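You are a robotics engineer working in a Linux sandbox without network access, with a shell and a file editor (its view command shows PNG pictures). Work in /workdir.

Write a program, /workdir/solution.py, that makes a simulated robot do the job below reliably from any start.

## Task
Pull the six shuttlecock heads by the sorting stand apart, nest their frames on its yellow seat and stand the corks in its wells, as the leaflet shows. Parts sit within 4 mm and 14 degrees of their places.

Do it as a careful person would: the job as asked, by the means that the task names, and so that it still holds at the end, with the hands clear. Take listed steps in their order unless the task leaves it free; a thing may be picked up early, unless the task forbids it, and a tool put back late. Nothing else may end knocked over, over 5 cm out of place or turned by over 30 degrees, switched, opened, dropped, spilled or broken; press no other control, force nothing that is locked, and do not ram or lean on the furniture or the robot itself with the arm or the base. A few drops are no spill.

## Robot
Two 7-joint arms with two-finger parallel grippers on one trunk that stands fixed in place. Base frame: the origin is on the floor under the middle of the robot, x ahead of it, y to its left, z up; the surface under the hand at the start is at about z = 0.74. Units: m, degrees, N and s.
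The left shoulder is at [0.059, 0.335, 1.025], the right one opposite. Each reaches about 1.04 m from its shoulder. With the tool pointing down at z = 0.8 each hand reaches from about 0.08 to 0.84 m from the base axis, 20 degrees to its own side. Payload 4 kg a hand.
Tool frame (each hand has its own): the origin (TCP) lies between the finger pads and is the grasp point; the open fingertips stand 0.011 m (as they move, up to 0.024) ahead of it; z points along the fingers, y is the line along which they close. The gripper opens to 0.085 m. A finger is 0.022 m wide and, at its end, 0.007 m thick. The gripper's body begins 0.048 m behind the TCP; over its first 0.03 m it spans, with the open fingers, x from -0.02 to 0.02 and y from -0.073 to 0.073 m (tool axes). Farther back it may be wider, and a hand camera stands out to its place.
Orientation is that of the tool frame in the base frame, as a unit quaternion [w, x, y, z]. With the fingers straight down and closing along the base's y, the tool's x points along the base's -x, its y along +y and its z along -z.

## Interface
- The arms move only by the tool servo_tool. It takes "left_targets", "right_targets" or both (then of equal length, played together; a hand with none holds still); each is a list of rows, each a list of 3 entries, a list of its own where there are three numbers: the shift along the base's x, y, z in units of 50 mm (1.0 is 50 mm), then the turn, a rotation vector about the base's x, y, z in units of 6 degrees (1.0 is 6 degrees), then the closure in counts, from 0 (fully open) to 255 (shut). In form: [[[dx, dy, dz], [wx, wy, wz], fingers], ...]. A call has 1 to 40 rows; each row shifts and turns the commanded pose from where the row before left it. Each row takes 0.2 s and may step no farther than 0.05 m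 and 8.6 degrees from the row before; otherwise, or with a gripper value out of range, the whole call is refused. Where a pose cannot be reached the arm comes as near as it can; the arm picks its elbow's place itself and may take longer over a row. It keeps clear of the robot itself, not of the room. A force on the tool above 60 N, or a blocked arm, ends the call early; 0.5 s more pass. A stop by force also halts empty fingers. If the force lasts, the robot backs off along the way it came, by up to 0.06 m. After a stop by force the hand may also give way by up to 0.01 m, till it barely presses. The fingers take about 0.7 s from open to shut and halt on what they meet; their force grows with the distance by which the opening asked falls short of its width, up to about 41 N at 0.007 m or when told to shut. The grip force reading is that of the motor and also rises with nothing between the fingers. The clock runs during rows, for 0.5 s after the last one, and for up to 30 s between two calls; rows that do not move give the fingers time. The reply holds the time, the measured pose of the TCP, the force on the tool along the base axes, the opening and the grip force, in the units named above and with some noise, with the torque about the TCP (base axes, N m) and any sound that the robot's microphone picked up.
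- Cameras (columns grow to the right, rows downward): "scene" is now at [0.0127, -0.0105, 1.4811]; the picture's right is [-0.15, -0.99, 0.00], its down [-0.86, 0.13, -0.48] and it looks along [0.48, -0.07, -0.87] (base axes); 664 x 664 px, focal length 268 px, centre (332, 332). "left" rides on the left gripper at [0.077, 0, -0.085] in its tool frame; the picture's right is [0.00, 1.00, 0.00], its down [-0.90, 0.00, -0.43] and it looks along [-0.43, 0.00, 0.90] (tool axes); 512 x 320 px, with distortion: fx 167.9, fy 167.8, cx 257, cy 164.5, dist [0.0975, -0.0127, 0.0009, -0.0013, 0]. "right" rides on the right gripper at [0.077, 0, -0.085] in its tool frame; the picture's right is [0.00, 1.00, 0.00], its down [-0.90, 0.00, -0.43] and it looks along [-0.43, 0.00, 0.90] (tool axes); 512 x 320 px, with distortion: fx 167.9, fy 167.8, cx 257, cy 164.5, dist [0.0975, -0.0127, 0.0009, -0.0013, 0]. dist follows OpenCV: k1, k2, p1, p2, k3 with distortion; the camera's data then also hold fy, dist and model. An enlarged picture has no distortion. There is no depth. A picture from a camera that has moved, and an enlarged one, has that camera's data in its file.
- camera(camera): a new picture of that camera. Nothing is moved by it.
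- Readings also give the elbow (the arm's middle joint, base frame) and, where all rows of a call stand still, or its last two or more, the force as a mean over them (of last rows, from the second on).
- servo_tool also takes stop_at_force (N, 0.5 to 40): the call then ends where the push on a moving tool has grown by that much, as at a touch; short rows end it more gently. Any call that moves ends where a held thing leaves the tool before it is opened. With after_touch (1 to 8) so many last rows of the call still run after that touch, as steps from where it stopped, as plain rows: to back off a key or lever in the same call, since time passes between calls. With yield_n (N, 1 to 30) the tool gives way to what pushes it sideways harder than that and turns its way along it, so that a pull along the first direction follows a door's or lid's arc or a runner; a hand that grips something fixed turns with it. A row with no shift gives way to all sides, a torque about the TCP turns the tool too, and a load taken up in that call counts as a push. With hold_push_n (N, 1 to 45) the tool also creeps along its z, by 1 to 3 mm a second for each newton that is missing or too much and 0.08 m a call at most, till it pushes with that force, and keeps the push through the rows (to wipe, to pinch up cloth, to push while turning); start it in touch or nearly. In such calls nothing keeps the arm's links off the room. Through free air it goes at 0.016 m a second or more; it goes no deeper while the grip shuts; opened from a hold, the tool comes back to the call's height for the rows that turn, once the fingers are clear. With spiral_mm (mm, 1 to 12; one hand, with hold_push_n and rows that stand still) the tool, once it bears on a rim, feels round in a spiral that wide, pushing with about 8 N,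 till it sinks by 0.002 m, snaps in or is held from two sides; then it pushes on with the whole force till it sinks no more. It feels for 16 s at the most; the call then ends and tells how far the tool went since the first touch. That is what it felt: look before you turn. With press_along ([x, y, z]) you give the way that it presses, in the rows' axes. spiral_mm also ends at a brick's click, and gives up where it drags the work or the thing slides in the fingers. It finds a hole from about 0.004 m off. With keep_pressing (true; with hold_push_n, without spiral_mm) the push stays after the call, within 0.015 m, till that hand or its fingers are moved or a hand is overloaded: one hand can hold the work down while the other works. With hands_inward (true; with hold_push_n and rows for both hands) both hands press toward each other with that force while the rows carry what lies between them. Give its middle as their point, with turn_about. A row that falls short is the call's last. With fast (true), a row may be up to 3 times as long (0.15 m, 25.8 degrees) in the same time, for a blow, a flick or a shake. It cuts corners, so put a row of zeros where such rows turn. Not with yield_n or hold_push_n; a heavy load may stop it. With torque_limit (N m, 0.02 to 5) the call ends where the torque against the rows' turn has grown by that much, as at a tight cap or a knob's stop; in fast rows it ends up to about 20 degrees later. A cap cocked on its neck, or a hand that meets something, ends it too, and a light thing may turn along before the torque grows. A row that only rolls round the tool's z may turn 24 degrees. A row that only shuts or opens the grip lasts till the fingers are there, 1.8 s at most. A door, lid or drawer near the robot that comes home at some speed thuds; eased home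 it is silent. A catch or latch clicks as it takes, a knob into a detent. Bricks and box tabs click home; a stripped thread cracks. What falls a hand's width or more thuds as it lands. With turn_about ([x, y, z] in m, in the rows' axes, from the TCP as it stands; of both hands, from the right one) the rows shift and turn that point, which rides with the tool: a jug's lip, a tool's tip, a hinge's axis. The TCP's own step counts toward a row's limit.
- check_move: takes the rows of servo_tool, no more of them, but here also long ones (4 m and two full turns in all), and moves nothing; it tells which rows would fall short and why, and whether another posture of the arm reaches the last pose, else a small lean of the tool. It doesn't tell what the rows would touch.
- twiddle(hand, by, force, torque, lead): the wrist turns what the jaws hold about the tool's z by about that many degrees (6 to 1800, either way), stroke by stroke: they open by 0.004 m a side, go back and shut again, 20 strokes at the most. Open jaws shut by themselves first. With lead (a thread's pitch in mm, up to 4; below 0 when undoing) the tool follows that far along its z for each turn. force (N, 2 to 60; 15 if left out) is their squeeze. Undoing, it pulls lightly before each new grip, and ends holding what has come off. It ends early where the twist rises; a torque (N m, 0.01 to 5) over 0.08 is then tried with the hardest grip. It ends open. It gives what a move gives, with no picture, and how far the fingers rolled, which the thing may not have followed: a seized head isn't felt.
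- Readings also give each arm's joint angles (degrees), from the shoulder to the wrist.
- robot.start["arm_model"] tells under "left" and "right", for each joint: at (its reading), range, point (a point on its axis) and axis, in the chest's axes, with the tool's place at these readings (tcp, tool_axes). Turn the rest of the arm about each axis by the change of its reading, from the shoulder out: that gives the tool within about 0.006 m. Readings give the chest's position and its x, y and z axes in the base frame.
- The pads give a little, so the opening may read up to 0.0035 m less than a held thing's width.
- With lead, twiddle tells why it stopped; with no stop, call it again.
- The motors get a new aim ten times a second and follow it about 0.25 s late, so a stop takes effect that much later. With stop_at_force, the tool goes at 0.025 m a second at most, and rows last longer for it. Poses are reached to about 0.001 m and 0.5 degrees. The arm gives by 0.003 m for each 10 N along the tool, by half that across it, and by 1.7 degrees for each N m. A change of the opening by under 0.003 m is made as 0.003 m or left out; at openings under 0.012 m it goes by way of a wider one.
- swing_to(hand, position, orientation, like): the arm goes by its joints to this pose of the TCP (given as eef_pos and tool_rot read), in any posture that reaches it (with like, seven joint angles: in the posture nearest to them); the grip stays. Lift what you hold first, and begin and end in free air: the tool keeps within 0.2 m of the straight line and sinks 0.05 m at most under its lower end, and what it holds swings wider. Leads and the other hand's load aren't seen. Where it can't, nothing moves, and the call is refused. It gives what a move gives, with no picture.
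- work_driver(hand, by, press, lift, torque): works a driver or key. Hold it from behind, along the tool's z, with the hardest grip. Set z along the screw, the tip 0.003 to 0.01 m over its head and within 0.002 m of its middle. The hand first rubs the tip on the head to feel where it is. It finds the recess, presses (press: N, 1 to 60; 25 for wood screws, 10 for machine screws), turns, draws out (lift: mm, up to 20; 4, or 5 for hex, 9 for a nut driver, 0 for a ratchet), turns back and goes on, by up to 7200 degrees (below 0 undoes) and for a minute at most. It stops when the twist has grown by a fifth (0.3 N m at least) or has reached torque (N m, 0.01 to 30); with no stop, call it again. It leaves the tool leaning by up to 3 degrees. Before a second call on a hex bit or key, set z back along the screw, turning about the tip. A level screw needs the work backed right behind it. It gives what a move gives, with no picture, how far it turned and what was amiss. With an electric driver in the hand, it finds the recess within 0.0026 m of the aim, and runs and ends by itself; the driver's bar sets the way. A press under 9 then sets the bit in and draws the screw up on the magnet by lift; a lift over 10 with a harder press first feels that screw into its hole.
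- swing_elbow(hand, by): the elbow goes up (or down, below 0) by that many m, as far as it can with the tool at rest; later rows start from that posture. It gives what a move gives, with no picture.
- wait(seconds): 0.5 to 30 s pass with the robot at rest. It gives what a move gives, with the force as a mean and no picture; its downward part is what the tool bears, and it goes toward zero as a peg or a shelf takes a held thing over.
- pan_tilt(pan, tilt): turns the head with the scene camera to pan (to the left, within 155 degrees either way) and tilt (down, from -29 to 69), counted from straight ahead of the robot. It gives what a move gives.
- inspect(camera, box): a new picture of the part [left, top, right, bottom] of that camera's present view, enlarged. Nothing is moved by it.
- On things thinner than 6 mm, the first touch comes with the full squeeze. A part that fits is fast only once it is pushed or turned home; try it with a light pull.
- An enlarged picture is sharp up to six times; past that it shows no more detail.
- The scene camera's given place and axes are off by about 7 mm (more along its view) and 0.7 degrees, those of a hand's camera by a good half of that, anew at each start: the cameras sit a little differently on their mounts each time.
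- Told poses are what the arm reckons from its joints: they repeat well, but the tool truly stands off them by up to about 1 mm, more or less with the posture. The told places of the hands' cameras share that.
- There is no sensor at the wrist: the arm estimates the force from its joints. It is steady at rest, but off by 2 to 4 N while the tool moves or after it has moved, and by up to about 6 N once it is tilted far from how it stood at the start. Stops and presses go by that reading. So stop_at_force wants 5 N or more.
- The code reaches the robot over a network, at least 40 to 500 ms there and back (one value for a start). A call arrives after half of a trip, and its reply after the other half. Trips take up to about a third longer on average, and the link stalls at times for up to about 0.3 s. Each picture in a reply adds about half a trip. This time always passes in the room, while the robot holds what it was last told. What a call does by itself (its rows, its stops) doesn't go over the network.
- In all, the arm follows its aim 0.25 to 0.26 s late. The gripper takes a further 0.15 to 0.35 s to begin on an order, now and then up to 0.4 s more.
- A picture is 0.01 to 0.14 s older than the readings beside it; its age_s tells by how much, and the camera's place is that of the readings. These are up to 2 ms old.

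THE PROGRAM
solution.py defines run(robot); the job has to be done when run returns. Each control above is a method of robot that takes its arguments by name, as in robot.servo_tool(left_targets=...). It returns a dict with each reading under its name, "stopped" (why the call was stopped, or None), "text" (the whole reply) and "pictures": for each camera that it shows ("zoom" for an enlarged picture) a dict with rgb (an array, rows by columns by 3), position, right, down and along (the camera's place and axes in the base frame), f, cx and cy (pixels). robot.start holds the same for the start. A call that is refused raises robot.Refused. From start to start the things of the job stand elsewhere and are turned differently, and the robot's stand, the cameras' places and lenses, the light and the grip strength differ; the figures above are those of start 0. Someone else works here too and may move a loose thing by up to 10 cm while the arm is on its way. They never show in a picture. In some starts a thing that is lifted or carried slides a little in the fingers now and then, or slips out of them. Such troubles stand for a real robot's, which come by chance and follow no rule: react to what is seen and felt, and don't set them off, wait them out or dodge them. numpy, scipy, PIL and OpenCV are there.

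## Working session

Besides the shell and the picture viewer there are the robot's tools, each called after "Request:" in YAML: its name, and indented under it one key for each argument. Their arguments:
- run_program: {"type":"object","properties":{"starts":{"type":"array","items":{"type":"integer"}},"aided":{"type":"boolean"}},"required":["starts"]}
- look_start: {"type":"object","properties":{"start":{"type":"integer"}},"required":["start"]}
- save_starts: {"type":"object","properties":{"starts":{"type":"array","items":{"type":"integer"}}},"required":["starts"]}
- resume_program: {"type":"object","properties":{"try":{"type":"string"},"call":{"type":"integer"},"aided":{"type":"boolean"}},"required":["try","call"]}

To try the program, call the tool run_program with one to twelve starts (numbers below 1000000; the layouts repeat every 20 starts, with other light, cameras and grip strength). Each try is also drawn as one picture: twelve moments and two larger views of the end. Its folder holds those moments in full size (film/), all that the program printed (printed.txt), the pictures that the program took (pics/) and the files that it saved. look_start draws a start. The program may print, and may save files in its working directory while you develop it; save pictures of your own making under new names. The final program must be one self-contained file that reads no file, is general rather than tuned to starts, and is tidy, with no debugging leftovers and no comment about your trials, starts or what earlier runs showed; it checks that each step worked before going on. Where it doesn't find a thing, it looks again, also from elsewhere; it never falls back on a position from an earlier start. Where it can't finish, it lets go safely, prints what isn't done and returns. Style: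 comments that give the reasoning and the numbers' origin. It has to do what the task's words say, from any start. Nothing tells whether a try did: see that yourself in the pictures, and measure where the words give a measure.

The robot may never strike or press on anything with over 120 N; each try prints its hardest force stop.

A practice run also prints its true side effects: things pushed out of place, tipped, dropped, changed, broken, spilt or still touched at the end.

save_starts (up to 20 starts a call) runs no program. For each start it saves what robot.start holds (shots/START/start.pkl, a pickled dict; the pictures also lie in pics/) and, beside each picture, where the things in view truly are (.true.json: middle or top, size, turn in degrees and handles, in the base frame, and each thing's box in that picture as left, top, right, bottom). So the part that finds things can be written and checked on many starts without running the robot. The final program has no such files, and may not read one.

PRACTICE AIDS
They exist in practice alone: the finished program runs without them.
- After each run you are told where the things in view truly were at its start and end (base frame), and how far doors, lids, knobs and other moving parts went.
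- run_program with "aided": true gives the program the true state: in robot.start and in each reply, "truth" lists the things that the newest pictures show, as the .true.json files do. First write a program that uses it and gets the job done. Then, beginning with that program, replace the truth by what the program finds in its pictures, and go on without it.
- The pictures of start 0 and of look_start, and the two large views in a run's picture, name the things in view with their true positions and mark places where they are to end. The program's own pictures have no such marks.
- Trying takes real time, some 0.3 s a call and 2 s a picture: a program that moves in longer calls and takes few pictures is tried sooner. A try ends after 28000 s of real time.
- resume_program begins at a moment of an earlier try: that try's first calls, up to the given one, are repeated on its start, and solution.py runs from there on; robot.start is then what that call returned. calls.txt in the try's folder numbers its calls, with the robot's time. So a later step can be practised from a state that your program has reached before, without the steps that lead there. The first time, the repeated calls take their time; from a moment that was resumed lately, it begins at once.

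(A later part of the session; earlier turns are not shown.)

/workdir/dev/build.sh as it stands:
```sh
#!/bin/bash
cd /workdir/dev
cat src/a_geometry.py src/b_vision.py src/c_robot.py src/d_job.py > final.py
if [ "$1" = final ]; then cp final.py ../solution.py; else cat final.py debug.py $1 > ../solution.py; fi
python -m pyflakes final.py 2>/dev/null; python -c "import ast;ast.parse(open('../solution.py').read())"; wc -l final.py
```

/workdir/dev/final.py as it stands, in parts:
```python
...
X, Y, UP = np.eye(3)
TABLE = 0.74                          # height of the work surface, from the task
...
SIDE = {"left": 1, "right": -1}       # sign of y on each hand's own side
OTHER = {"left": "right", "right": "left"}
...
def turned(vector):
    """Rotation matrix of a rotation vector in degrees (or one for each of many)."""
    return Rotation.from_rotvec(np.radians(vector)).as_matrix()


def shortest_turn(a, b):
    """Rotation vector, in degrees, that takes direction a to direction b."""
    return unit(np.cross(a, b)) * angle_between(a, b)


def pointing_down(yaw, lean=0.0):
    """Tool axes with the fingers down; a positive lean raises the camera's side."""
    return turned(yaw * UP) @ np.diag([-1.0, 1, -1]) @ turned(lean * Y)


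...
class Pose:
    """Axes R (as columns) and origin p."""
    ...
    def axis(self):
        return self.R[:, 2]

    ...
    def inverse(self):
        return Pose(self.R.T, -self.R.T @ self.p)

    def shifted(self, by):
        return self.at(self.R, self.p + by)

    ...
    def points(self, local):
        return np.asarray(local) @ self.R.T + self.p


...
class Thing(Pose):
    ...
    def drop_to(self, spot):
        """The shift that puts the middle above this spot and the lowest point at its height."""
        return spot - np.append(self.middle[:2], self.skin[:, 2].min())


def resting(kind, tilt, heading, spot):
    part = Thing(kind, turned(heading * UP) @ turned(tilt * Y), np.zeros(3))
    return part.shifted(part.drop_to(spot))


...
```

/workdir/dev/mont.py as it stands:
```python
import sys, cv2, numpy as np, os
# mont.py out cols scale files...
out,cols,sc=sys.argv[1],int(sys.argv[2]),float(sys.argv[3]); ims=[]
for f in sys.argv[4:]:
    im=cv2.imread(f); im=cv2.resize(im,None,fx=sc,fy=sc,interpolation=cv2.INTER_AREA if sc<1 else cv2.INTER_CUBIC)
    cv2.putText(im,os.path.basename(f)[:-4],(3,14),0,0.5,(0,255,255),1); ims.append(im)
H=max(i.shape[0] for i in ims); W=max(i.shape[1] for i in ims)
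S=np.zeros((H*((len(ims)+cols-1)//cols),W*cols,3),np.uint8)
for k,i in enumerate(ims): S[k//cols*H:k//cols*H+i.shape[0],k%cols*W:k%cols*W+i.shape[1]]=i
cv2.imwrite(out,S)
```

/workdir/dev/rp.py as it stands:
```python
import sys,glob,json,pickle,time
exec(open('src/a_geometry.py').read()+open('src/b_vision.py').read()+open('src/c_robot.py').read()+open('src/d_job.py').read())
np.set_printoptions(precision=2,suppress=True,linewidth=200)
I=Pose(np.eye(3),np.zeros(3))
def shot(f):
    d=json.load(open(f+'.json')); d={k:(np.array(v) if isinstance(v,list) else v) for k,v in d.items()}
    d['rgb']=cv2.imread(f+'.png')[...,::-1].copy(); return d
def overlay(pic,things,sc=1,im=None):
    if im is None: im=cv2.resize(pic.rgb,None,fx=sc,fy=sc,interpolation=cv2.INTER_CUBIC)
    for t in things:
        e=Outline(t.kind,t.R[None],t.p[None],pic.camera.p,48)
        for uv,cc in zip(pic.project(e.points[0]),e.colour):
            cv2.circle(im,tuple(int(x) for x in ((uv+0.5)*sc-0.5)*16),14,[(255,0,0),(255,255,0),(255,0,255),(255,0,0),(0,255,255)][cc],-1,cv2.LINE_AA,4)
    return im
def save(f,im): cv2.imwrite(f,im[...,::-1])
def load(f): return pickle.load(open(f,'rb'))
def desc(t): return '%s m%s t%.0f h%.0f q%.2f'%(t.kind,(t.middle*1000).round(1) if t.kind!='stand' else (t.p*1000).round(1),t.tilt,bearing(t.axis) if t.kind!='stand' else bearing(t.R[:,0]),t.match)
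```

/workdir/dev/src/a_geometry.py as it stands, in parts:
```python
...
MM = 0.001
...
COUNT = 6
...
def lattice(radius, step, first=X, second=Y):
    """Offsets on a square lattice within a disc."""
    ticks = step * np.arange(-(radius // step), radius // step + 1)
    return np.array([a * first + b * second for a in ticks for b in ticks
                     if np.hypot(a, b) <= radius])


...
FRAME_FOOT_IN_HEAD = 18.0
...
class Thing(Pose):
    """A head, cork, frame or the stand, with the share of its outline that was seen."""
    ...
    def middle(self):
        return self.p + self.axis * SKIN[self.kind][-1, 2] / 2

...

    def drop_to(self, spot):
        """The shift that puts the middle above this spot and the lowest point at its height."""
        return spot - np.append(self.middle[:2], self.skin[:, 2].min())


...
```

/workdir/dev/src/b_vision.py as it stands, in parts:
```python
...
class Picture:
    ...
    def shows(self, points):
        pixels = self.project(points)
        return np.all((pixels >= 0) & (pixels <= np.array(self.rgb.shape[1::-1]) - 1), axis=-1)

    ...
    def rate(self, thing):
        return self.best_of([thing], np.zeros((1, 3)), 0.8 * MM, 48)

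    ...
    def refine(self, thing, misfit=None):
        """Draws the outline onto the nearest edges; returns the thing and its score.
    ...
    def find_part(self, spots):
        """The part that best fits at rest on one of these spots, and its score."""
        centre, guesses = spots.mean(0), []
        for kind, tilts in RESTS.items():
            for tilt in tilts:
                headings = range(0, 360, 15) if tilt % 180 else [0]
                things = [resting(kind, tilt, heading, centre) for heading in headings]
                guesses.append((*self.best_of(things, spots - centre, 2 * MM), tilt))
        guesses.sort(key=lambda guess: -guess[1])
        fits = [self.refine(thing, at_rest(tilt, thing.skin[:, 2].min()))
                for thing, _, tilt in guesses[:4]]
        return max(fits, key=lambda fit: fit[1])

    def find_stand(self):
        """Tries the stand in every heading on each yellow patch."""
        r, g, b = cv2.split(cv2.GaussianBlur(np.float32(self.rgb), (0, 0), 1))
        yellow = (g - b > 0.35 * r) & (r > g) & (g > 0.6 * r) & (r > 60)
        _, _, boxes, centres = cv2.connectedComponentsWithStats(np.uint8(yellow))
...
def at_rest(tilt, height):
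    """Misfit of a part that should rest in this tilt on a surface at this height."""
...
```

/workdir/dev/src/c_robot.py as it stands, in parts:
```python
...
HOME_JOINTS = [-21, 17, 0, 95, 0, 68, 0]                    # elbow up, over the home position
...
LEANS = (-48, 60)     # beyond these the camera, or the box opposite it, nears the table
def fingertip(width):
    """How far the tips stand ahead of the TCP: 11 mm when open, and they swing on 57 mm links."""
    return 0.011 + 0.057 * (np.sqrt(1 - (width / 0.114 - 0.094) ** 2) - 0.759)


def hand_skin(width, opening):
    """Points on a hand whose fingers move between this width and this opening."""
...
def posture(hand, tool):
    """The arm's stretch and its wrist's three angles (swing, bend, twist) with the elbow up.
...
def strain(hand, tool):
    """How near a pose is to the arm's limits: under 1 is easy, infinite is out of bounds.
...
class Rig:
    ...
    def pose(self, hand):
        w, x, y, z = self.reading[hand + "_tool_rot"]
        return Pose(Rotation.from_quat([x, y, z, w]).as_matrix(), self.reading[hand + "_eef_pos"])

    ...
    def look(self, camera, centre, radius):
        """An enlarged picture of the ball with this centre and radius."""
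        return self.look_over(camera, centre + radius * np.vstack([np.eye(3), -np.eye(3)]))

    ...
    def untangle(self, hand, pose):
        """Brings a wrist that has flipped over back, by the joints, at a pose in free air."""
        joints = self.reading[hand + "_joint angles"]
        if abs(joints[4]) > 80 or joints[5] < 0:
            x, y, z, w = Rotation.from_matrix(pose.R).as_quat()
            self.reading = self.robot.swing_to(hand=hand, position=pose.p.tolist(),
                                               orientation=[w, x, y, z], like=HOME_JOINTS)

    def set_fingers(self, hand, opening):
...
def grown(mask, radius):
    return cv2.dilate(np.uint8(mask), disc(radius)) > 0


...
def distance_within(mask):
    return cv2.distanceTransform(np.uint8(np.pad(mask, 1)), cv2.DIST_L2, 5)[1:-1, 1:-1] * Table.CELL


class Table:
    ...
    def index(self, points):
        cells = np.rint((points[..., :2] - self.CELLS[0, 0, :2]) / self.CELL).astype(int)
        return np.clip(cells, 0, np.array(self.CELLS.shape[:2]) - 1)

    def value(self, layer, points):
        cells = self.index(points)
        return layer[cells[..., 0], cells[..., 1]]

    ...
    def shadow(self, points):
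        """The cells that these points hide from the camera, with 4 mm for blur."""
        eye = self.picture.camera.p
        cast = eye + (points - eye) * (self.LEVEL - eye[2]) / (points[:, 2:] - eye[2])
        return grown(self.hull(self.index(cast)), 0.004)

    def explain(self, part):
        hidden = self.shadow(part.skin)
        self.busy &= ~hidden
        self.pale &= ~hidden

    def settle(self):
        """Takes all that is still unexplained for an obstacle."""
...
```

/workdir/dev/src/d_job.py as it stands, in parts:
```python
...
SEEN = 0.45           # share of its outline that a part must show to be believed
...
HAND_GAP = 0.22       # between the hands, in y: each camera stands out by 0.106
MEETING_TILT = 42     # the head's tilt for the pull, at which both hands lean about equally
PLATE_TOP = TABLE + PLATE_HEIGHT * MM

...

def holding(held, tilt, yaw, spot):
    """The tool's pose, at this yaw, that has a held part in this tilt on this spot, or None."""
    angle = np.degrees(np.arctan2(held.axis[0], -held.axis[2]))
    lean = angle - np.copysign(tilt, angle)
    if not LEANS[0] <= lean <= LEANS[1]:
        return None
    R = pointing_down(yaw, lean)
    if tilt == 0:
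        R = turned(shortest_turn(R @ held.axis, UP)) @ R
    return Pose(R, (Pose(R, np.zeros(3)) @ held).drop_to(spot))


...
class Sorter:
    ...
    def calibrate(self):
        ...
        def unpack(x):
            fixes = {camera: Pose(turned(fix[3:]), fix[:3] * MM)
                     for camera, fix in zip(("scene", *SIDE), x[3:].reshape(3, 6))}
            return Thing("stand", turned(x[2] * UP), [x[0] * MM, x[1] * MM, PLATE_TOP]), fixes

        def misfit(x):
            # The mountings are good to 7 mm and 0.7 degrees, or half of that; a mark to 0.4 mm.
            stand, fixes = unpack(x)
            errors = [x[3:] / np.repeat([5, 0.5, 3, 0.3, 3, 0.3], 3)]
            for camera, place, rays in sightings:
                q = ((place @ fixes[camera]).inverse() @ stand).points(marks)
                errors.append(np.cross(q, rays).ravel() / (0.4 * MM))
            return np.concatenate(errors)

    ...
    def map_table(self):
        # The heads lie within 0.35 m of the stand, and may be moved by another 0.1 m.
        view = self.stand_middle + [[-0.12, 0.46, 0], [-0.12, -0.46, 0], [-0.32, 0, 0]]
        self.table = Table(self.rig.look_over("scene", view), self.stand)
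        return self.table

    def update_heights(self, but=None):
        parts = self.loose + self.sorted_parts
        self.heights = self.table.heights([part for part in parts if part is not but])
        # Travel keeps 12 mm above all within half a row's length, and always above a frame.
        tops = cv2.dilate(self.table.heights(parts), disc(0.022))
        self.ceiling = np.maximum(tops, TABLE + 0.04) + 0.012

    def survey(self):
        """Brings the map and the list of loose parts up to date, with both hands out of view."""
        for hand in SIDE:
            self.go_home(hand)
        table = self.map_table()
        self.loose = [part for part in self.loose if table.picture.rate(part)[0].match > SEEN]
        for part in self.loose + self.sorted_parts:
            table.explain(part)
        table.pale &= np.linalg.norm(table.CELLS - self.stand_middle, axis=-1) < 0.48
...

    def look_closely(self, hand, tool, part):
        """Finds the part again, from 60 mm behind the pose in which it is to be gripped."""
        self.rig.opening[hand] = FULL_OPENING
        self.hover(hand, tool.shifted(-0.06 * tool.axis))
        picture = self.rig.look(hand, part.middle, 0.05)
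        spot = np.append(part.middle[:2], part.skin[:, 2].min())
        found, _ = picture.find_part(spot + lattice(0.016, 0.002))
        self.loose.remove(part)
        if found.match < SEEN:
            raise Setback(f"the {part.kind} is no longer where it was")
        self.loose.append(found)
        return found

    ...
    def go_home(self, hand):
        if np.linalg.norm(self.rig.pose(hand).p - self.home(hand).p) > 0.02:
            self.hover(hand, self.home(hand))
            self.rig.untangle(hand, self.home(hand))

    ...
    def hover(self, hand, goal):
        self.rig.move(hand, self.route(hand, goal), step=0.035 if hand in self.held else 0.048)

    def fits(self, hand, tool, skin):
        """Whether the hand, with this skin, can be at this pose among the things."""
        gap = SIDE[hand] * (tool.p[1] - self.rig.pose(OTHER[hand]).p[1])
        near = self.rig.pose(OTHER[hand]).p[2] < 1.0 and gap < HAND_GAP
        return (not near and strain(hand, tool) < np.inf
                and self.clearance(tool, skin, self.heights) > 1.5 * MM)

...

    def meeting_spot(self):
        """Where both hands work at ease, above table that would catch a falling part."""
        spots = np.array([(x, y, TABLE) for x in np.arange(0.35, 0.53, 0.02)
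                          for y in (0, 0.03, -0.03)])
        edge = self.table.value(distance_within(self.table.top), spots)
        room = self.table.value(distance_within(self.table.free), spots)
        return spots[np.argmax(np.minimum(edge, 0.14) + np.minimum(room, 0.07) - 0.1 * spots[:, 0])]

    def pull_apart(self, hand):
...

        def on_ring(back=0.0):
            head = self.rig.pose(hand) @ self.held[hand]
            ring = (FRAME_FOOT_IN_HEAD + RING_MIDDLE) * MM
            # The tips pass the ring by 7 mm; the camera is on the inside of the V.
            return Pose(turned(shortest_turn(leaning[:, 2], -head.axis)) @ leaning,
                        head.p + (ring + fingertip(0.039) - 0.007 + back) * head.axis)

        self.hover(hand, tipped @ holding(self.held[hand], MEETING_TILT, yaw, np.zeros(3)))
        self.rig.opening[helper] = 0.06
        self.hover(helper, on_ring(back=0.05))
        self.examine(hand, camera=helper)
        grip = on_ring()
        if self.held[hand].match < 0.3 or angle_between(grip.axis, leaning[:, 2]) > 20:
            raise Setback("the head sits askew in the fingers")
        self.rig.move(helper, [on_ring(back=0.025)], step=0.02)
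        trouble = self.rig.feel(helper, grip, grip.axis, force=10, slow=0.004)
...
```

View /tmp/m.png

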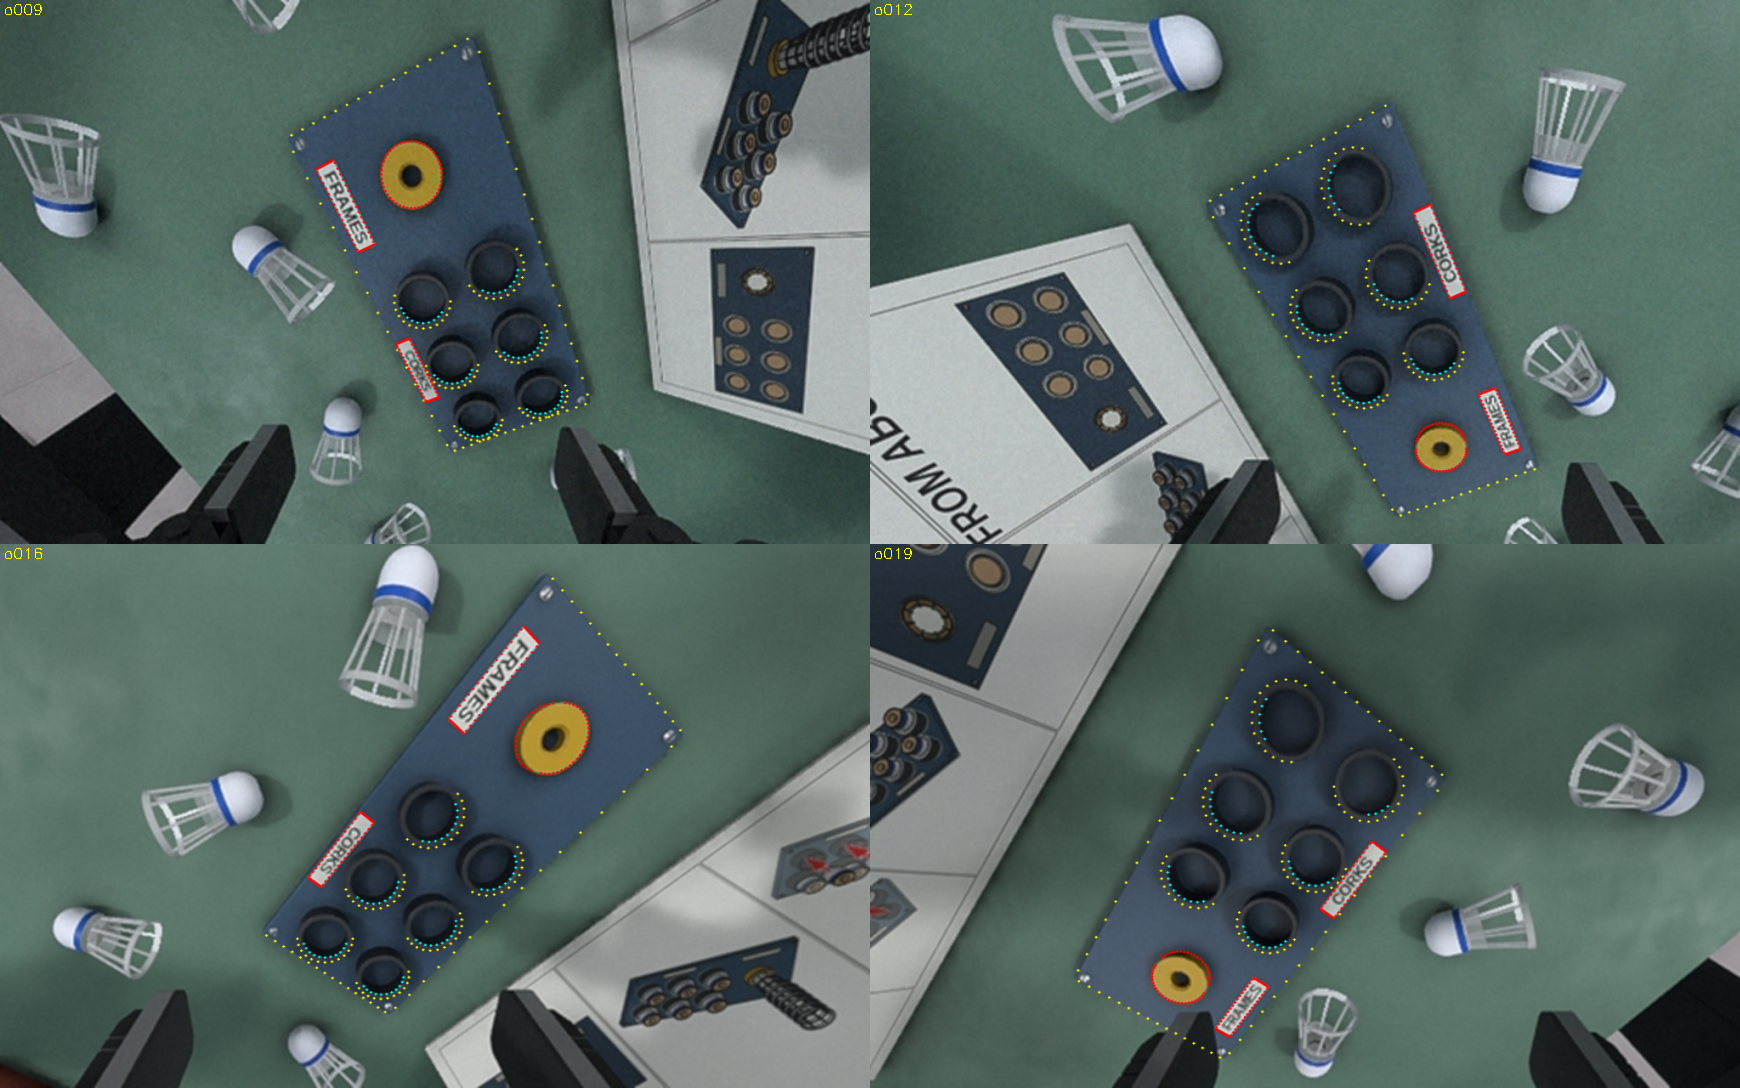

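```bash
cd /workdir/dev && python mont.py /tmp/m.png 2 1.5 ../runs/012_start13/pics/000_left.png ../runs/012_start13/pics/000_right.png ../runs/012_start0/pics/000_left.png ../runs/012_start0/pics/000_right.png; for s in 0 1 2 3 13; do python -c "
import json
for c in ('left','right','scene'):
    d=json.load(open('../shots/$s/pics/000_%s.json'%c)); print($s,c,d['f'],d['cx'],d['cy'],d.get('fy'),d.get('dist'))
"; done
```

```text
0 left 167.9 257.0 164.5 167.8 [0.0975, -0.0127, 0.0009, -0.0013, 0]
0 right 167.9 257.0 164.5 167.8 [0.0975, -0.0127, 0.0009, -0.0013, 0]
0 scene 268.1 332.0 332.0 None None
1 left 167.9 257.0 164.5 167.8 [0.0975, -0.0127, 0.0009, -0.0013, 0]
1 right 167.9 257.0 164.5 167.8 [0.0975, -0.0127, 0.0009, -0.0013, 0]
1 scene 279.4 332.0 332.0 None None
2 left 167.9 257.0 164.5 167.8 [0.0975, -0.0127, 0.0009, -0.0013, 0]
2 right 167.9 257.0 164.5 167.8 [0.0975, -0.0127, 0.0009, -0.0013, 0]
2 scene 333.0 332.0 332.0 None None
3 left 167.9 257.0 164.5 167.8 [0.0975, -0.0127, 0.0009, -0.0013, 0]
3 right 167.9 257.0 164.5 167.8 [0.0975, -0.0127, 0.0009, -0.0013, 0]
3 scene 262.4 332.0 332.0 None None
13 left 167.9 257.0 164.5 167.8 [0.0975, -0.0127, 0.0009, -0.0013, 0]
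13 right 167.9 257.0 164.5 167.8 [0.0975, -0.0127, 0.0009, -0.0013, 0]
13 scene 323.5 332.0 332.0 None None
```

View /tmp/m.png

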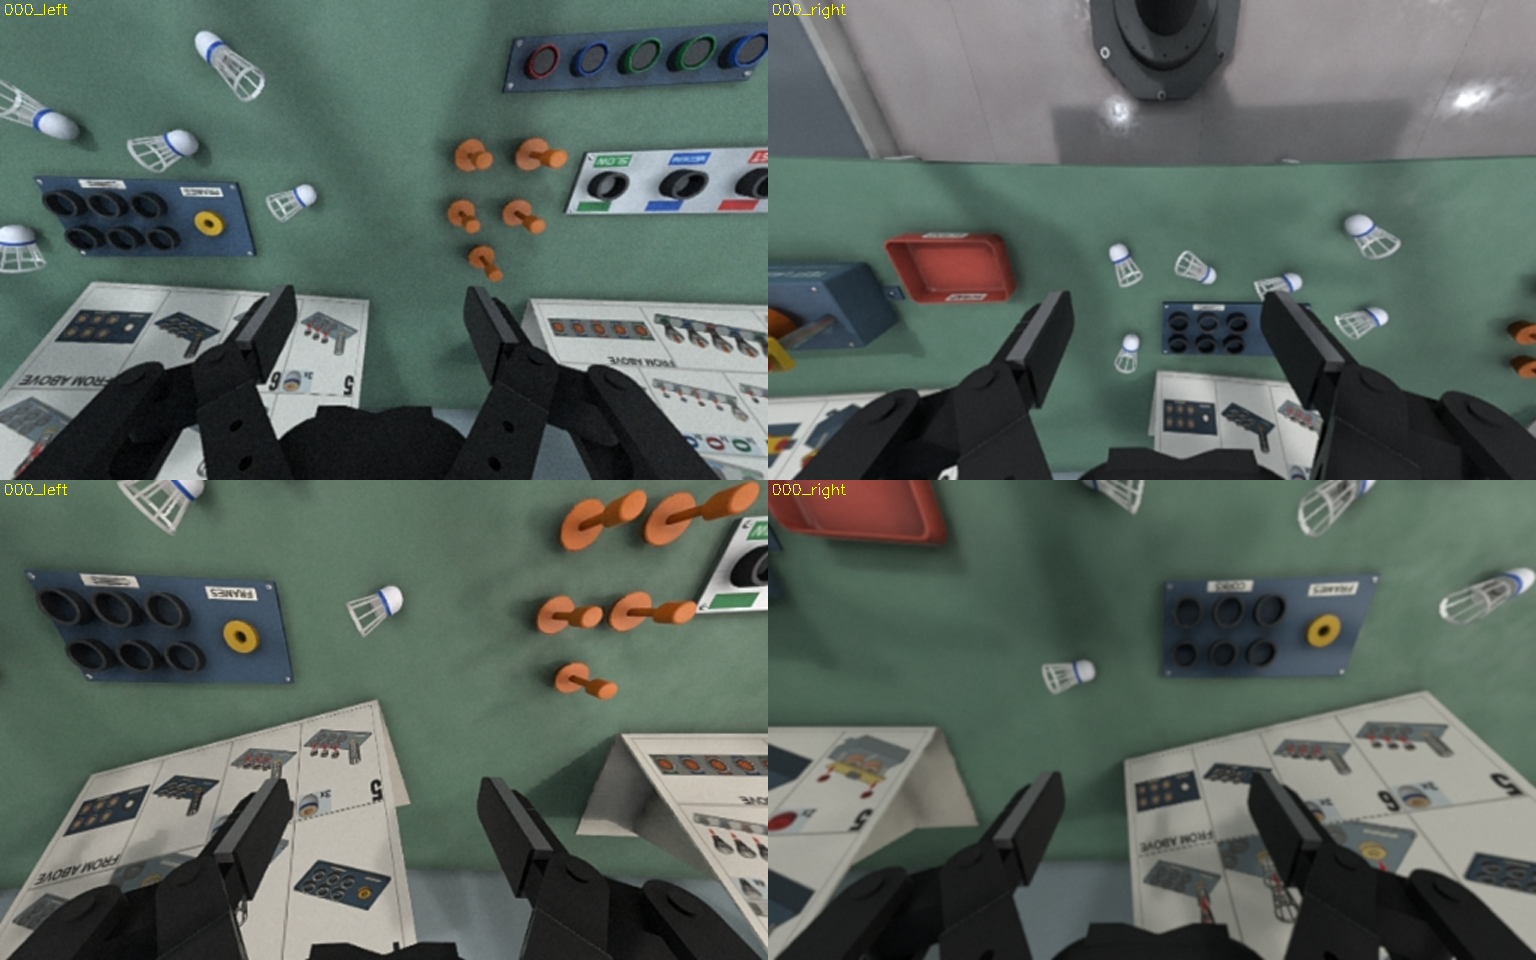

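```bash
cd /workdir/dev && cat > t6.py <<'EOF'
exec(open('rp.py').read())
from scipy.spatial import cKDTree
for hand in ('left','right'):
 for x in (0.35,0.45,0.51):
  for lean in (10,0,-10,-20):
    part=resting('head',82,0,np.array([0.4,0,TABLE])); R=pointing_down(0,lean)
    tool=Pose(R,part.p+0.012*part.axis-(fingertip(0.026)-0.008)*R[:,2]); held=tool.inverse()@part
    angle=np.degrees(np.arctan2(held.axis[0],-held.axis[2]))
    yaw=-90*SIDE[hand]; spot=np.array([x,0,TABLE]); tipped=Pose(turned(22*Y),spot+0.07*UP)
    R=pointing_down(yaw,angle/2); T=tipped@Pose(R,(Pose(R,np.zeros(3))@held).drop_to(np.zeros(3)))
    head=T@held; leaning=tipped.R@pointing_down(yaw,-angle/2)
    H=Pose(turned(shortest_turn(leaning[:,2],-head.axis))@leaning,head.p+(0.056+fingertip(0.039)-0.007)*head.axis)
    a=T.points(hand_skin(0.026,0.026)); b=H.points(hand_skin(0.039,0.06))
    print(hand,x,lean,'ang %.0f'%angle,'gap %.0f'%(cKDTree(a).query(b)[0].min()*1000),'low %.0f %.0f'%(a[:,2].min()*1000,b[:,2].min()*1000),np.array(posture(hand,T)),'%.1f'%strain(hand,T),np.array(posture(OTHER[hand],H)),'%.1f %.1f'%(strain(OTHER[hand],H),strain(OTHER[hand],H.shifted(-0.06*H.axis))))
 break
EOF
python t6.py
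```

```text
left 0.35 10 ang -72 gap 17 low 803 830 [  0.42 -56.52  51.62  69.89] 1.2 [  0.43  51.91  55.86 104.23] 1.0 0.6
left 0.35 0 ang -82 gap 24 low 802 828 [  0.4  -63.01  52.64  60.96] 1.8 [  0.42  58.28  56.09 112.96] 1.6 1.0
left 0.35 -10 ang -92 gap 26 low 802 825 [  0.39 -68.91  54.49  52.31] 2.6 [  0.4   64.31  57.16 121.72] 2.3 1.4
left 0.35 -20 ang -102 gap 25 low 794 822 [  0.38 -74.07  57.05  44.11] inf [  0.39  69.79  59.01 130.3 ] 3.2 1.9
left 0.45 10 ang -72 gap 17 low 803 830 [  0.51 -47.73  60.86  80.24] 0.6 [ 0.53 45.17 65.22 95.7 ] 0.6 0.4
left 0.45 0 ang -82 gap 24 low 802 828 [  0.5  -53.52  60.83  73.22] 0.9 [  0.51  50.8   64.55 102.56] 0.9 0.7
left 0.45 -10 ang -92 gap 26 low 802 825 [  0.49 -59.11  61.55  66.22] 1.4 [  0.5   56.35  64.61 109.57] 1.3 0.9
left 0.45 -20 ang -102 gap 25 low 794 822 [  0.48 -64.36  62.94  59.38] 1.9 [  0.49  61.7   65.39 116.6 ] 1.9 1.3
left 0.51 10 ang -72 gap 17 low 803 830 [  0.57 -44.1   67.36  85.95] 0.5 [ 0.59 42.34 71.81 90.56] 0.5 0.5
left 0.51 0 ang -82 gap 24 low 802 828 [  0.56 -49.53  66.71  79.89] 0.7 [ 0.57 47.62 70.53 96.51] 0.7 0.6
left 0.51 -10 ang -92 gap 26 low 802 825 [  0.55 -54.91  66.76  73.75] 1.0 [  0.56  52.93  69.95 102.66] 1.0 0.8
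left 0.51 -20 ang -102 gap 25 low 794 822 [  0.54 -60.11  67.46  67.64] 1.5 [  0.55  58.15  70.06 108.91] 1.5 1.1
```

```bash
cd /workdir/dev && python - <<'EOF'
import re
def sub(f,a,b,n=1):
    s=open(f).read(); assert s.count(a)>=1,(f,a); open(f,'w').write(s.replace(a,b,n))
B='src/b_vision.py'; D='src/d_job.py'; C='src/c_robot.py'; A='src/a_geometry.py'
sub(B,'''                for thing, _, tilt in guesses[:4]]
        return max(fits, key=lambda fit: fit[1])
''','''                for thing, _, tilt in guesses[:4]]
        best = max(fits, key=lambda fit: fit[1])[0]
        if best.kind != "head" and best.rest in (76, 79):       # it may be one end of a head
            foot = best.p - (best.kind == "frame") * FRAME_FOOT_IN_HEAD * MM * best.axis
            fits.append(self.refine(Thing("head", best.R, foot), at_rest(82, centre[2])))
        return max(fits, key=lambda fit: fit[1])
''')
sub(A,'''    def drop_to(self, spot):''','''    def overlaps(self, other):
        """Whether the two could not both be there: no part is thinner than 20 mm near its middle."""
        return np.linalg.norm(self.middle - other.middle) < 0.02

    def drop_to(self, spot):''')
sub(D,'''MEETING_TILT = 42     # the head's tilt for the pull, at which both hands lean about equally
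''','')
sub(D,'''def holding(held, tilt, yaw, spot):
    """The tool's pose, at this yaw, that has a held part in this tilt on this spot, or None."""
    angle = np.degrees(np.arctan2(held.axis[0], -held.axis[2]))
    lean = angle - np.copysign(tilt, angle)
    if not LEANS[0] <= lean <= LEANS[1]:
        return None
    R = pointing_down(yaw, lean)
    if tilt == 0:
        R = turned(shortest_turn(R @ held.axis, UP)) @ R
    return Pose(R, (Pose(R, np.zeros(3)) @ held).drop_to(spot))
''','''def slant(held):
    """The lean of the tool at which a held part is upright."""
    return np.degrees(np.arctan2(held.axis[0], -held.axis[2]))


def carrying(held, R, spot):
    """The tool's pose with these axes that has a held part on this spot."""
    return Pose(R, (Pose(R, np.zeros(3)) @ held).drop_to(spot))


def holding(held, tilt, yaw, spot):
    """The tool's pose, at this yaw, that has a held part in this tilt on this spot, or None."""
    lean = slant(held) - np.copysign(tilt, slant(held))
    if not LEANS[0] <= lean <= LEANS[1]:
        return None
    R = pointing_down(yaw, lean)
    return carrying(held, R if tilt else turned(shortest_turn(R @ held.axis, UP)) @ R, spot)
''')
sub(D,'''            # The mountings are good to 7 mm and 0.7 degrees, or half of that; a mark to 0.4 mm.
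            stand, fixes = unpack(x)
            errors = [x[3:] / np.repeat([5, 0.5, 3, 0.3, 3, 0.3], 3)]
''','''            # The mountings are good to 7 mm (more along the view) and 0.7 degrees, those on the
            # hands to half of that; a mark is good to 0.4 mm.
            stand, fixes = unpack(x)
            errors = [(x[3:].reshape(3, 6) / np.outer([1, 0.6, 0.6], [6, 6, 12, 0.5, 0.5, 0.5])).ravel()]
''')
s=open(D).read()
a=s.index('    def meeting_spot(self):'); b=s.index('        def on_ring(back=0.0):')
s=s[:a]+'''    def meeting_spot(self, hand, R):
        """Where the hands work at ease, above table that would catch a falling part."""
        spots = np.array([(x, y, TABLE) for x in np.arange(0.35, 0.53, 0.02)
                          for y in (0, 0.03, -0.03)])
        edge = self.table.value(distance_within(self.table.top), spots)
        room = self.table.value(distance_within(self.table.free), spots)
        effort = [strain(hand, carrying(self.held[hand], R, spot + 0.07 * UP)) for spot in spots]
        return spots[np.argmin(0.01 * np.array(effort) + 0.1 * spots[:, 0]
                               - np.minimum(edge, 0.14) - np.minimum(room, 0.07))]

    def pull_apart(self, hand):
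        """The holding hand and its helper lean apart in a V; the helper draws the frame off."""
        helper, yaw = OTHER[hand], -90 * SIDE[hand]
        # Both lean equally, and the whole V tips away from the robot to keep the wrists bent.
        R, leaning = (turned(22 * Y) @ pointing_down(yaw, way * slant(self.held[hand]) / 2)
                      for way in (1, -1))
        spot = self.meeting_spot(hand, R)

'''+s[b:]
s=s.replace("self.hover(hand, tipped @ holding(self.held[hand], MEETING_TILT, yaw, np.zeros(3)))","self.hover(hand, carrying(self.held[hand], R, spot + 0.07 * UP))")
a=s.index('    def survey(self):'); b=s.index('    def look_closely(')
s=s[:a]+'''    def missing(self, kind):
        """How many of this kind are not accounted for; a head counts as one of each."""
        if kind == "head":
            return min(self.missing("frame"), self.missing("cork"))
        return COUNT - sum(part.kind in (kind, "head") for part in self.loose + self.sorted_parts)

    def discover(self, table, camera):
        """Fits a part to each pale patch on the map that no known part explains."""
        for part in self.loose + self.sorted_parts:
            table.explain(part)
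        table.pale &= np.linalg.norm(table.CELLS - self.stand_middle, axis=-1) < 0.48
        close_up = None
        while True:
            # Frames are mostly holes, so pale cells within 8 mm count as one patch.
            _, labels = cv2.connectedComponents(np.uint8(grown(table.pale, 0.004)))
            areas = np.bincount(labels[table.pale], minlength=1) * (table.CELL / MM) ** 2
            if areas.max() < 120:       # square mm; the least that a part shows is twice that
                return
            patch = labels == np.argmax(areas)
            patch &= np.linalg.norm(table.CELLS - table.CELLS[patch][0], axis=-1) < 0.08
            spots = table.CELLS[::2, ::2][patch[::2, ::2]] * [1, 1, 0] + TABLE * UP
            if close_up is None or not close_up.shows(spots + lattice(0.031, 0.03)[:, None]).all():
                close_up = self.rig.look(camera, spots.mean(0), 0.18)      # about sixfold
            part, score = close_up.find_part(spots)
            rivals = [known for known in self.loose if known.overlaps(part)]
            if (part.match > SEEN and (table.shadow(part.skin) & table.pale).any()
                    and all(close_up.rate(known)[1] < score for known in rivals)):
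                self.loose = [known for known in self.loose if known not in rivals] + [part]
                table.explain(part)
            else:
                table.pale &= ~patch

    def survey(self):
        """Brings the map and the list of loose parts up to date, with both hands out of view."""
        for hand in SIDE:
            self.go_home(hand)
        table = self.map_table()
        known = [table.picture.rate(part)[0] for part in self.loose]
        self.loose = [part for part in known if part.match > SEEN]
        self.discover(table, "scene")
        # A part that shows only faintly is still believed in, unless it has turned up elsewhere.
        candidates = self.loose + [part for part in known if part.match <= SEEN]
        self.loose = []
        for part in sorted(candidates, key=lambda part: -part.match):
            if self.missing(part.kind) > 0 and not any(map(part.overlaps, self.loose)):
                self.loose.append(part)
                table.explain(part)
        table.settle()
        self.update_heights()

'''+s[b:]
open(D,'w').write(s)
sub(C,'''            self.reading = self.robot.swing_to(hand=hand, position=pose.p.tolist(),
                                               orientation=[w, x, y, z], like=HOME_JOINTS)
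''','''            self.reading = self.robot.swing_to(hand=hand, position=pose.p.tolist(),
                                               orientation=[w, x, y, z], like=HOME_JOINTS)
''')
EOF
./build.sh
```

```text
1395 final.py
```

Request:
run_program:
  starts: [0,13]
  aided: true

```text
start 0: the program ran to its end; ended at 236 s after 97 calls; force stops 0; side effects: used cork is still touched; picture: runs/013_start0/film.png
truly, at the start (base frame, m): used cork middle [0.43, 0.195, 0.753], turned -63.0 degrees; used frame middle [0.442, 0.171, 0.757], turned -63.0 degrees; used cork middle [0.321, 0.098, 0.753], turned 97.0 degrees; used frame middle [0.318, 0.124, 0.757], turned 97.0 degrees; used cork middle [0.338, 0.013, 0.753], turned -54.0 degrees; used frame middle [0.354, -0.008, 0.757], turned -54.0 degrees; used cork middle [0.256, -0.084, 0.753], turned -71.0 degrees; used frame middle [0.265, -0.109, 0.757], turned -71.0 degrees; used cork middle [0.327, -0.24, 0.753], turned 72.0 degrees; used frame middle [0.335, -0.215, 0.757], turned 72.0 degrees; used cork middle [0.516, -0.271, 0.753], turned -77.0 degrees; used frame middle [0.522, -0.297, 0.757], turned -77.0 degrees; setting cone middle [0.45, 0.375, 0.775], turned 90.0 degrees; leaflet middle [0.698, 0.0, 0.873], turned -74.0 degrees; setting cone middle [0.52, 0.415, 0.775], turned 90.0 degrees; setting cone middle [0.375, 0.375, 0.775], turned 90.0 degrees
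truly, at the end (base frame, m): used cork middle [0.43, 0.195, 0.753], turned -63.0 degrees; used frame middle [0.442, 0.171, 0.757], turned -63.0 degrees; used cork middle [0.321, 0.098, 0.753], turned 97.0 degrees; used frame middle [0.318, 0.124, 0.757], turned 97.0 degrees; used cork middle [0.338, 0.013, 0.753], turned -54.0 degrees; used frame middle [0.354, -0.008, 0.757], turned -54.0 degrees; used cork middle [0.317, -0.126, 0.804], turned 30.0 degrees; used frame middle [0.281, -0.029, 0.76], turned 91.0 degrees; used cork middle [0.327, -0.24, 0.753], turned 72.0 degrees; used frame middle [0.335, -0.215, 0.757], turned 72.0 degrees; used cork middle [0.516, -0.271, 0.753], turned -77.0 degrees; used frame middle [0.522, -0.297, 0.757], turned -77.0 degrees; red thumb nut middle [0.39, -0.6, 0.864], turned -90.0 degrees; drive wheel middle [0.39, -0.659, 0.814], turned -90.0 degrees; wheel guard middle [0.39, -0.7, 0.86], turned -90.0 degrees; scrap tray middle [0.34, -0.46, 0.755], turned -90.0 degrees
21  40  24]
  exam right head d [-1.   1.1  0.3] ang 1.1 q0.73 TRUE e[0.1 0.3 0.7] dt1 #1 J[-11  48 -22 118 -57  45 -54] P[ 39  68  58 -46] J[-29  56 -59 112 -15  34  78] P[  41  -64   62 -121]
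     left stop:  ['heard: pop'] left [-0.4 -0.4  0.3] F [0.1, -0.7, 0.5]
  exam left frame d [-0.1  0.1  0.4] ang 0.9 q0.63 TRUE e[-0.1 -0.1  0.1] dt0 #2 J[ 47  31 -15 107  11  43  21] P[ 45   0  43 -32] 
  down left frame m[279.6 -29.9 760.4] t0 h-95 q0.63 low 740.4 lean 1 [-12.4, -12.4]
  exam right cork d [ 0.7 -0.7  0.3] ang 0.3 q0.50 TRUE e[ 0.7 -0.5  0. ] dt1 #3 J[ 20  31 -10 116  -6  40 -54] P[ 40  13  41 -47] 
  down right cork m[ 352.8 -125.5  753.5] t92 h150 q0.50 low 740.0 lean 10 [-3.9, -3.9]
t142 SURVEY 2 h82:0.91 h82:0.74 h82:0.74 h82:0.74 h82:0.65 f0:0.56 c79:0.50 nested 0 wells 0
  close right cork m[ 351.1 -124.3  753.1] t80 h152 q0.62 d [-1.7  1.2  0.1] 3 TRUE!! e[-0.9  0.7  0.1] dt-10
Trying again: there is no room to grip the cork.
t156 SURVEY 3 h82:0.92 c79:0.81 h82:0.75 h82:0.74 h82:0.74 h82:0.65 f0:0.56 nested 0 wells 0
  close left cork m[ 350.3 -124.9  753.1] t79 h150 q0.93 d [-0.8 -0.6  0.1] 3 TRUE!! e[-1.7  0.1  0.1] dt-11
  take left lean 0 w 0.0261 J[ 54  48  -6  87   7  45 -33] P[54  0 45 28]
  exam left cork d [ 0.6 -0.2  0.5] ang 0.6 q0.75 TRUE!! e[-2.1 -0.3 -0.7] dt-10 #4 J[ 64  41   9  91  -8  49 -82] P[52  0 49 88] 
  down left cork m[ 327.2 -102.3  752.9] t79 h-150 q0.75 low 739.9 lean 0 [-8.5, -8.6]
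t183 SURVEY 4 h82:0.91 h82:0.75 h82:0.75 h82:0.73 c79:0.70 h82:0.65 f0:0.56 nested 0 wells 0
Trying again: the left hand fell short of its pose.
t195 SURVEY 5 h82:0.92 h82:0.75 h82:0.74 h82:0.73 c79:0.71 h82:0.65 f0:0.56 nested 0 wells 0
Trying again: the left hand fell short of its pose.
t207 SURVEY 6 h82:0.92 h82:0.74 h82:0.74 h82:0.73 c79:0.71 h82:0.66 f0:0.56 nested 0 wells 0
Trying again: the left hand fell short of its pose.
t217 SURVEY 7 h82:0.91 h82:0.74 h82:0.74 h82:0.74 c79:0.69 h82:0.65 f0:0.56 nested 0 wells 0
  close left cork m[ 326.8 -102.8  753.1] t80 h-150 q0.50 d [-0.4 -0.5  0. ] 1 TRUE!! e[-2.2 -0.8  0.1] dt-10
  take left lean 37 w 0.0261 J[  91   56   18   87   24   54 -126] P[ 55  40  61 138]
  exam left cork d [ 5.  -0.3 -3.4] ang 6.6 q0.72 TRUE!! e[-5.5 -2.9  1.4] dt-4 #5 J[ 74  57 -18  78  53  80  37] P[ 58  41  73 -45] 
Trying again: there is no place for the cork.
Trying again: there is no place for the cork.
Trying again: there is no place for the cork.
Trying again: there is no place for the cork.
cpu 175

start 13: the program ran to its end; ended at 754 s after 400 calls; force stops 0; side effects: used frame is still touched; picture: runs/013_start13/film.png
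truly, at the start (base frame, m): used cork middle [0.576, 0.311, 0.753], turned -65.0 degrees; used frame middle [0.587, 0.287, 0.757], turned -65.0 degrees; used cork middle [0.425, 0.236, 0.753], turned 48.0 degrees; used frame middle [0.443, 0.255, 0.757], turned 48.0 degrees; used cork middle [0.516, 0.175, 0.753], turned -68.0 degrees; used frame middle [0.526, 0.151, 0.757], turned -68.0 degrees; used cork middle [0.506, 0.049, 0.753], turned -124.0 degrees; used frame middle [0.492, 0.027, 0.757], turned -124.0 degrees; used cork middle [0.467, -0.084, 0.753], turned 22.0 degrees; used frame middle [0.491, -0.074, 0.757], turned 22.0 degrees; used cork middle [0.64, -0.071, 0.753], turned -14.0 degrees; used frame middle [0.666, -0.078, 0.757], turned -14.0 degrees; setting cone middle [0.6, 0.525, 0.775], turned 90.0 degrees; setting cone middle [0.525, 0.525, 0.775], turned 90.0 degrees; setting cone middle [0.67, 0.565, 0.775], turned 90.0 degrees; setting cone middle [0.6, 0.6, 0.775], turned 90.0 degrees
truly, at the end (base frame, m): used cork middle [0.484, 0.245, 0.751], turned -120.0 degrees; used frame middle [0.412, 0.017, 0.76], turned -45.0 degrees; used cork middle [0.449, -0.162, 0.751], turned -147.0 degrees; used frame middle [0.447, 0.077, 0.76], turned 120.0 degrees; used cork middle [0.508, 0.113, 0.751], turned -120.0 degrees; used frame middle [0.437, -0.055, 0.76], turned -90.0 degrees; used cork middle [0.412, 0.208, 0.751], turned -120.0 degrees; used frame middle [0.484, 0.018, 0.76], turned -90.0 degrees; used cork middle [0.436, 0.15, 0.751], turned -120.0 degrees; used frame middle [0.52, -0.054, 0.76], turned -90.0 degrees; used cork middle [0.509, -0.126, 0.751], turned 150.0 degrees; used frame middle [0.62, 0.172, 0.771], turned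 89.0 degrees; red thumb nut middle [0.54, -0.45, 0.864], turned -90.0 degrees; wheel guard middle [0.54, -0.55, 0.86], turned -90.0 degrees; drive wheel middle [0.54, -0.509, 0.814], turned -90.0 degrees; drive wheel middle [0.54, -0.591, 0.814], turned -90.0 degrees
se left frame m[411.   17.3 760. ] t2 h-173 q0.71 d [ 0.7 -0.9 -0.2] 4 TRUE e[ 1.   0.3 -0. ] dt2
  take left lean 0 w 0.0395 J[ 38  40  -5 100   4  40 -60] P[48  0 40 57]
Trying again: there is no place for the frame.
  exam left frame d [-0.2 -0.8  0.4] ang 0.6 q0.35 TRUE e[-0.   0.4 -0.5] dt-1 #28 J[ 39  35  -2  97  -1  49 -70] P[50 -3 49 69] 
  down left frame m[412.4  17.4 759.9] t0 h109 q0.35 low 739.8 lean 3 [-11.8, -11.9]
t669 SURVEY 16 c0:0.89 c0:0.89 c0:0.89 c0:0.88 c0:0.87 c0:0.86 f0:0.62 f0:0.61 f0:0.57 f0:0.47 f0:0.45 f0:0.10 nested 0 wells 0
  close left frame m[435.5  79.  760. ] t2 h-164 q0.71 d [ 0.4 -0.9 -0.2] 3 TRUE e[ 0.5 -0.  -0. ] dt2
  take left lean 0 w 0.0381 J[ 39  38   8 105  -8  37 -87] P[46  0 37 95]
Trying again: there is no place for the frame.
  exam left frame d [-0.3 -1.4  0.5] ang 0.8 q0.42 TRUE e[ 0.5  0.4 -1.2] dt-1 #29 J[ 40  30   8 108  -8  44 -87] P[45 -2 44 93] 
  down left frame m[400.   89.4 759.5] t0 h-58 q0.42 low 739.5 lean 1 [-11.6, -11.5]
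t693 SURVEY 17 c0:0.90 c0:0.89 c0:0.89 c0:0.88 c0:0.87 c0:0.86 f0:0.61 f0:0.56 f0:0.51 f0:0.47 f0:0.45 f0:0.10 nested 0 wells 0
  close left frame m[400.8  89.3 760. ] t2 h144 q0.73 d [ 0.8 -0.1 -0. ] 2 TRUE e[ 0.8  0.3 -0. ] dt2
  take left lean 0 w 0.0395 J[ 28  36 -10 111  10  33   1] P[ 43   0  33 -10]
Trying again: there is no place for the frame.
  exam left frame d [-0.  -0.8 -0.4] ang 0.6 q0.62 TRUE e[ 1.8  0.7 -0.2] dt-1 #30 J[ 23  34 -15 100  12  48  16] P[ 48   0  48 -26] 
  down left frame m[436.5  89.8 760.3] t0 h-76 q0.62 low 740.3 lean 2 [-12.2, -12.3]
t717 SURVEY 18 c0:0.90 c0:0.89 c0:0.89 c0:0.88 c0:0.87 c0:0.86 f0:0.61 f0:0.56 f0:0.47 f0:0.46 f0:0.45 f0:0.10 nested 0 wells 0
  close left frame m[434.9  90.2 760.2] t2 h-124 q0.76 d [-1.6  0.4  0.2] 2 TRUE e[-0.1  0.2  0.2] dt2
  take left lean 0 w 0.0389 J[ 35  38   4 106  -4  36 -14] P[45  0 37 19]
Trying again: there is no place for the frame.
  exam left frame d [0.2 0.4 0.5] ang 1.6 q0.54 TRUE e[ 0.2  0.8 -1.3] dt0 #31 J[ 43  33  15 102 -13  45 -51] P[48 -2 44 62] 
  down left frame m[449.4  77.  759.6] t0 h106 q0.54 low 739.6 lean 1 [-11.7, -11.6]
t743 SURVEY 19 c0:0.90 c0:0.89 c0:0.89 c0:0.88 c0:0.87 c0:0.86 f0:0.61 f0:0.56 f0:0.48 f0:0.47 f0:0.46 f0:0.10 nested 0 wells 0
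  close left frame m[412.8  16.9 759.9] t2 h116 q0.72 d [ 0.4 -0.5 -0.1] 2 TRUE e[ 1.8 -0.1 -0.1] dt2
  take left lean 0 w 0.0395 J[ 39  40  -3 100   4  40  16] P[ 48   0  40 -18]
Trying again: there is no place for the frame.
cpu 19
```

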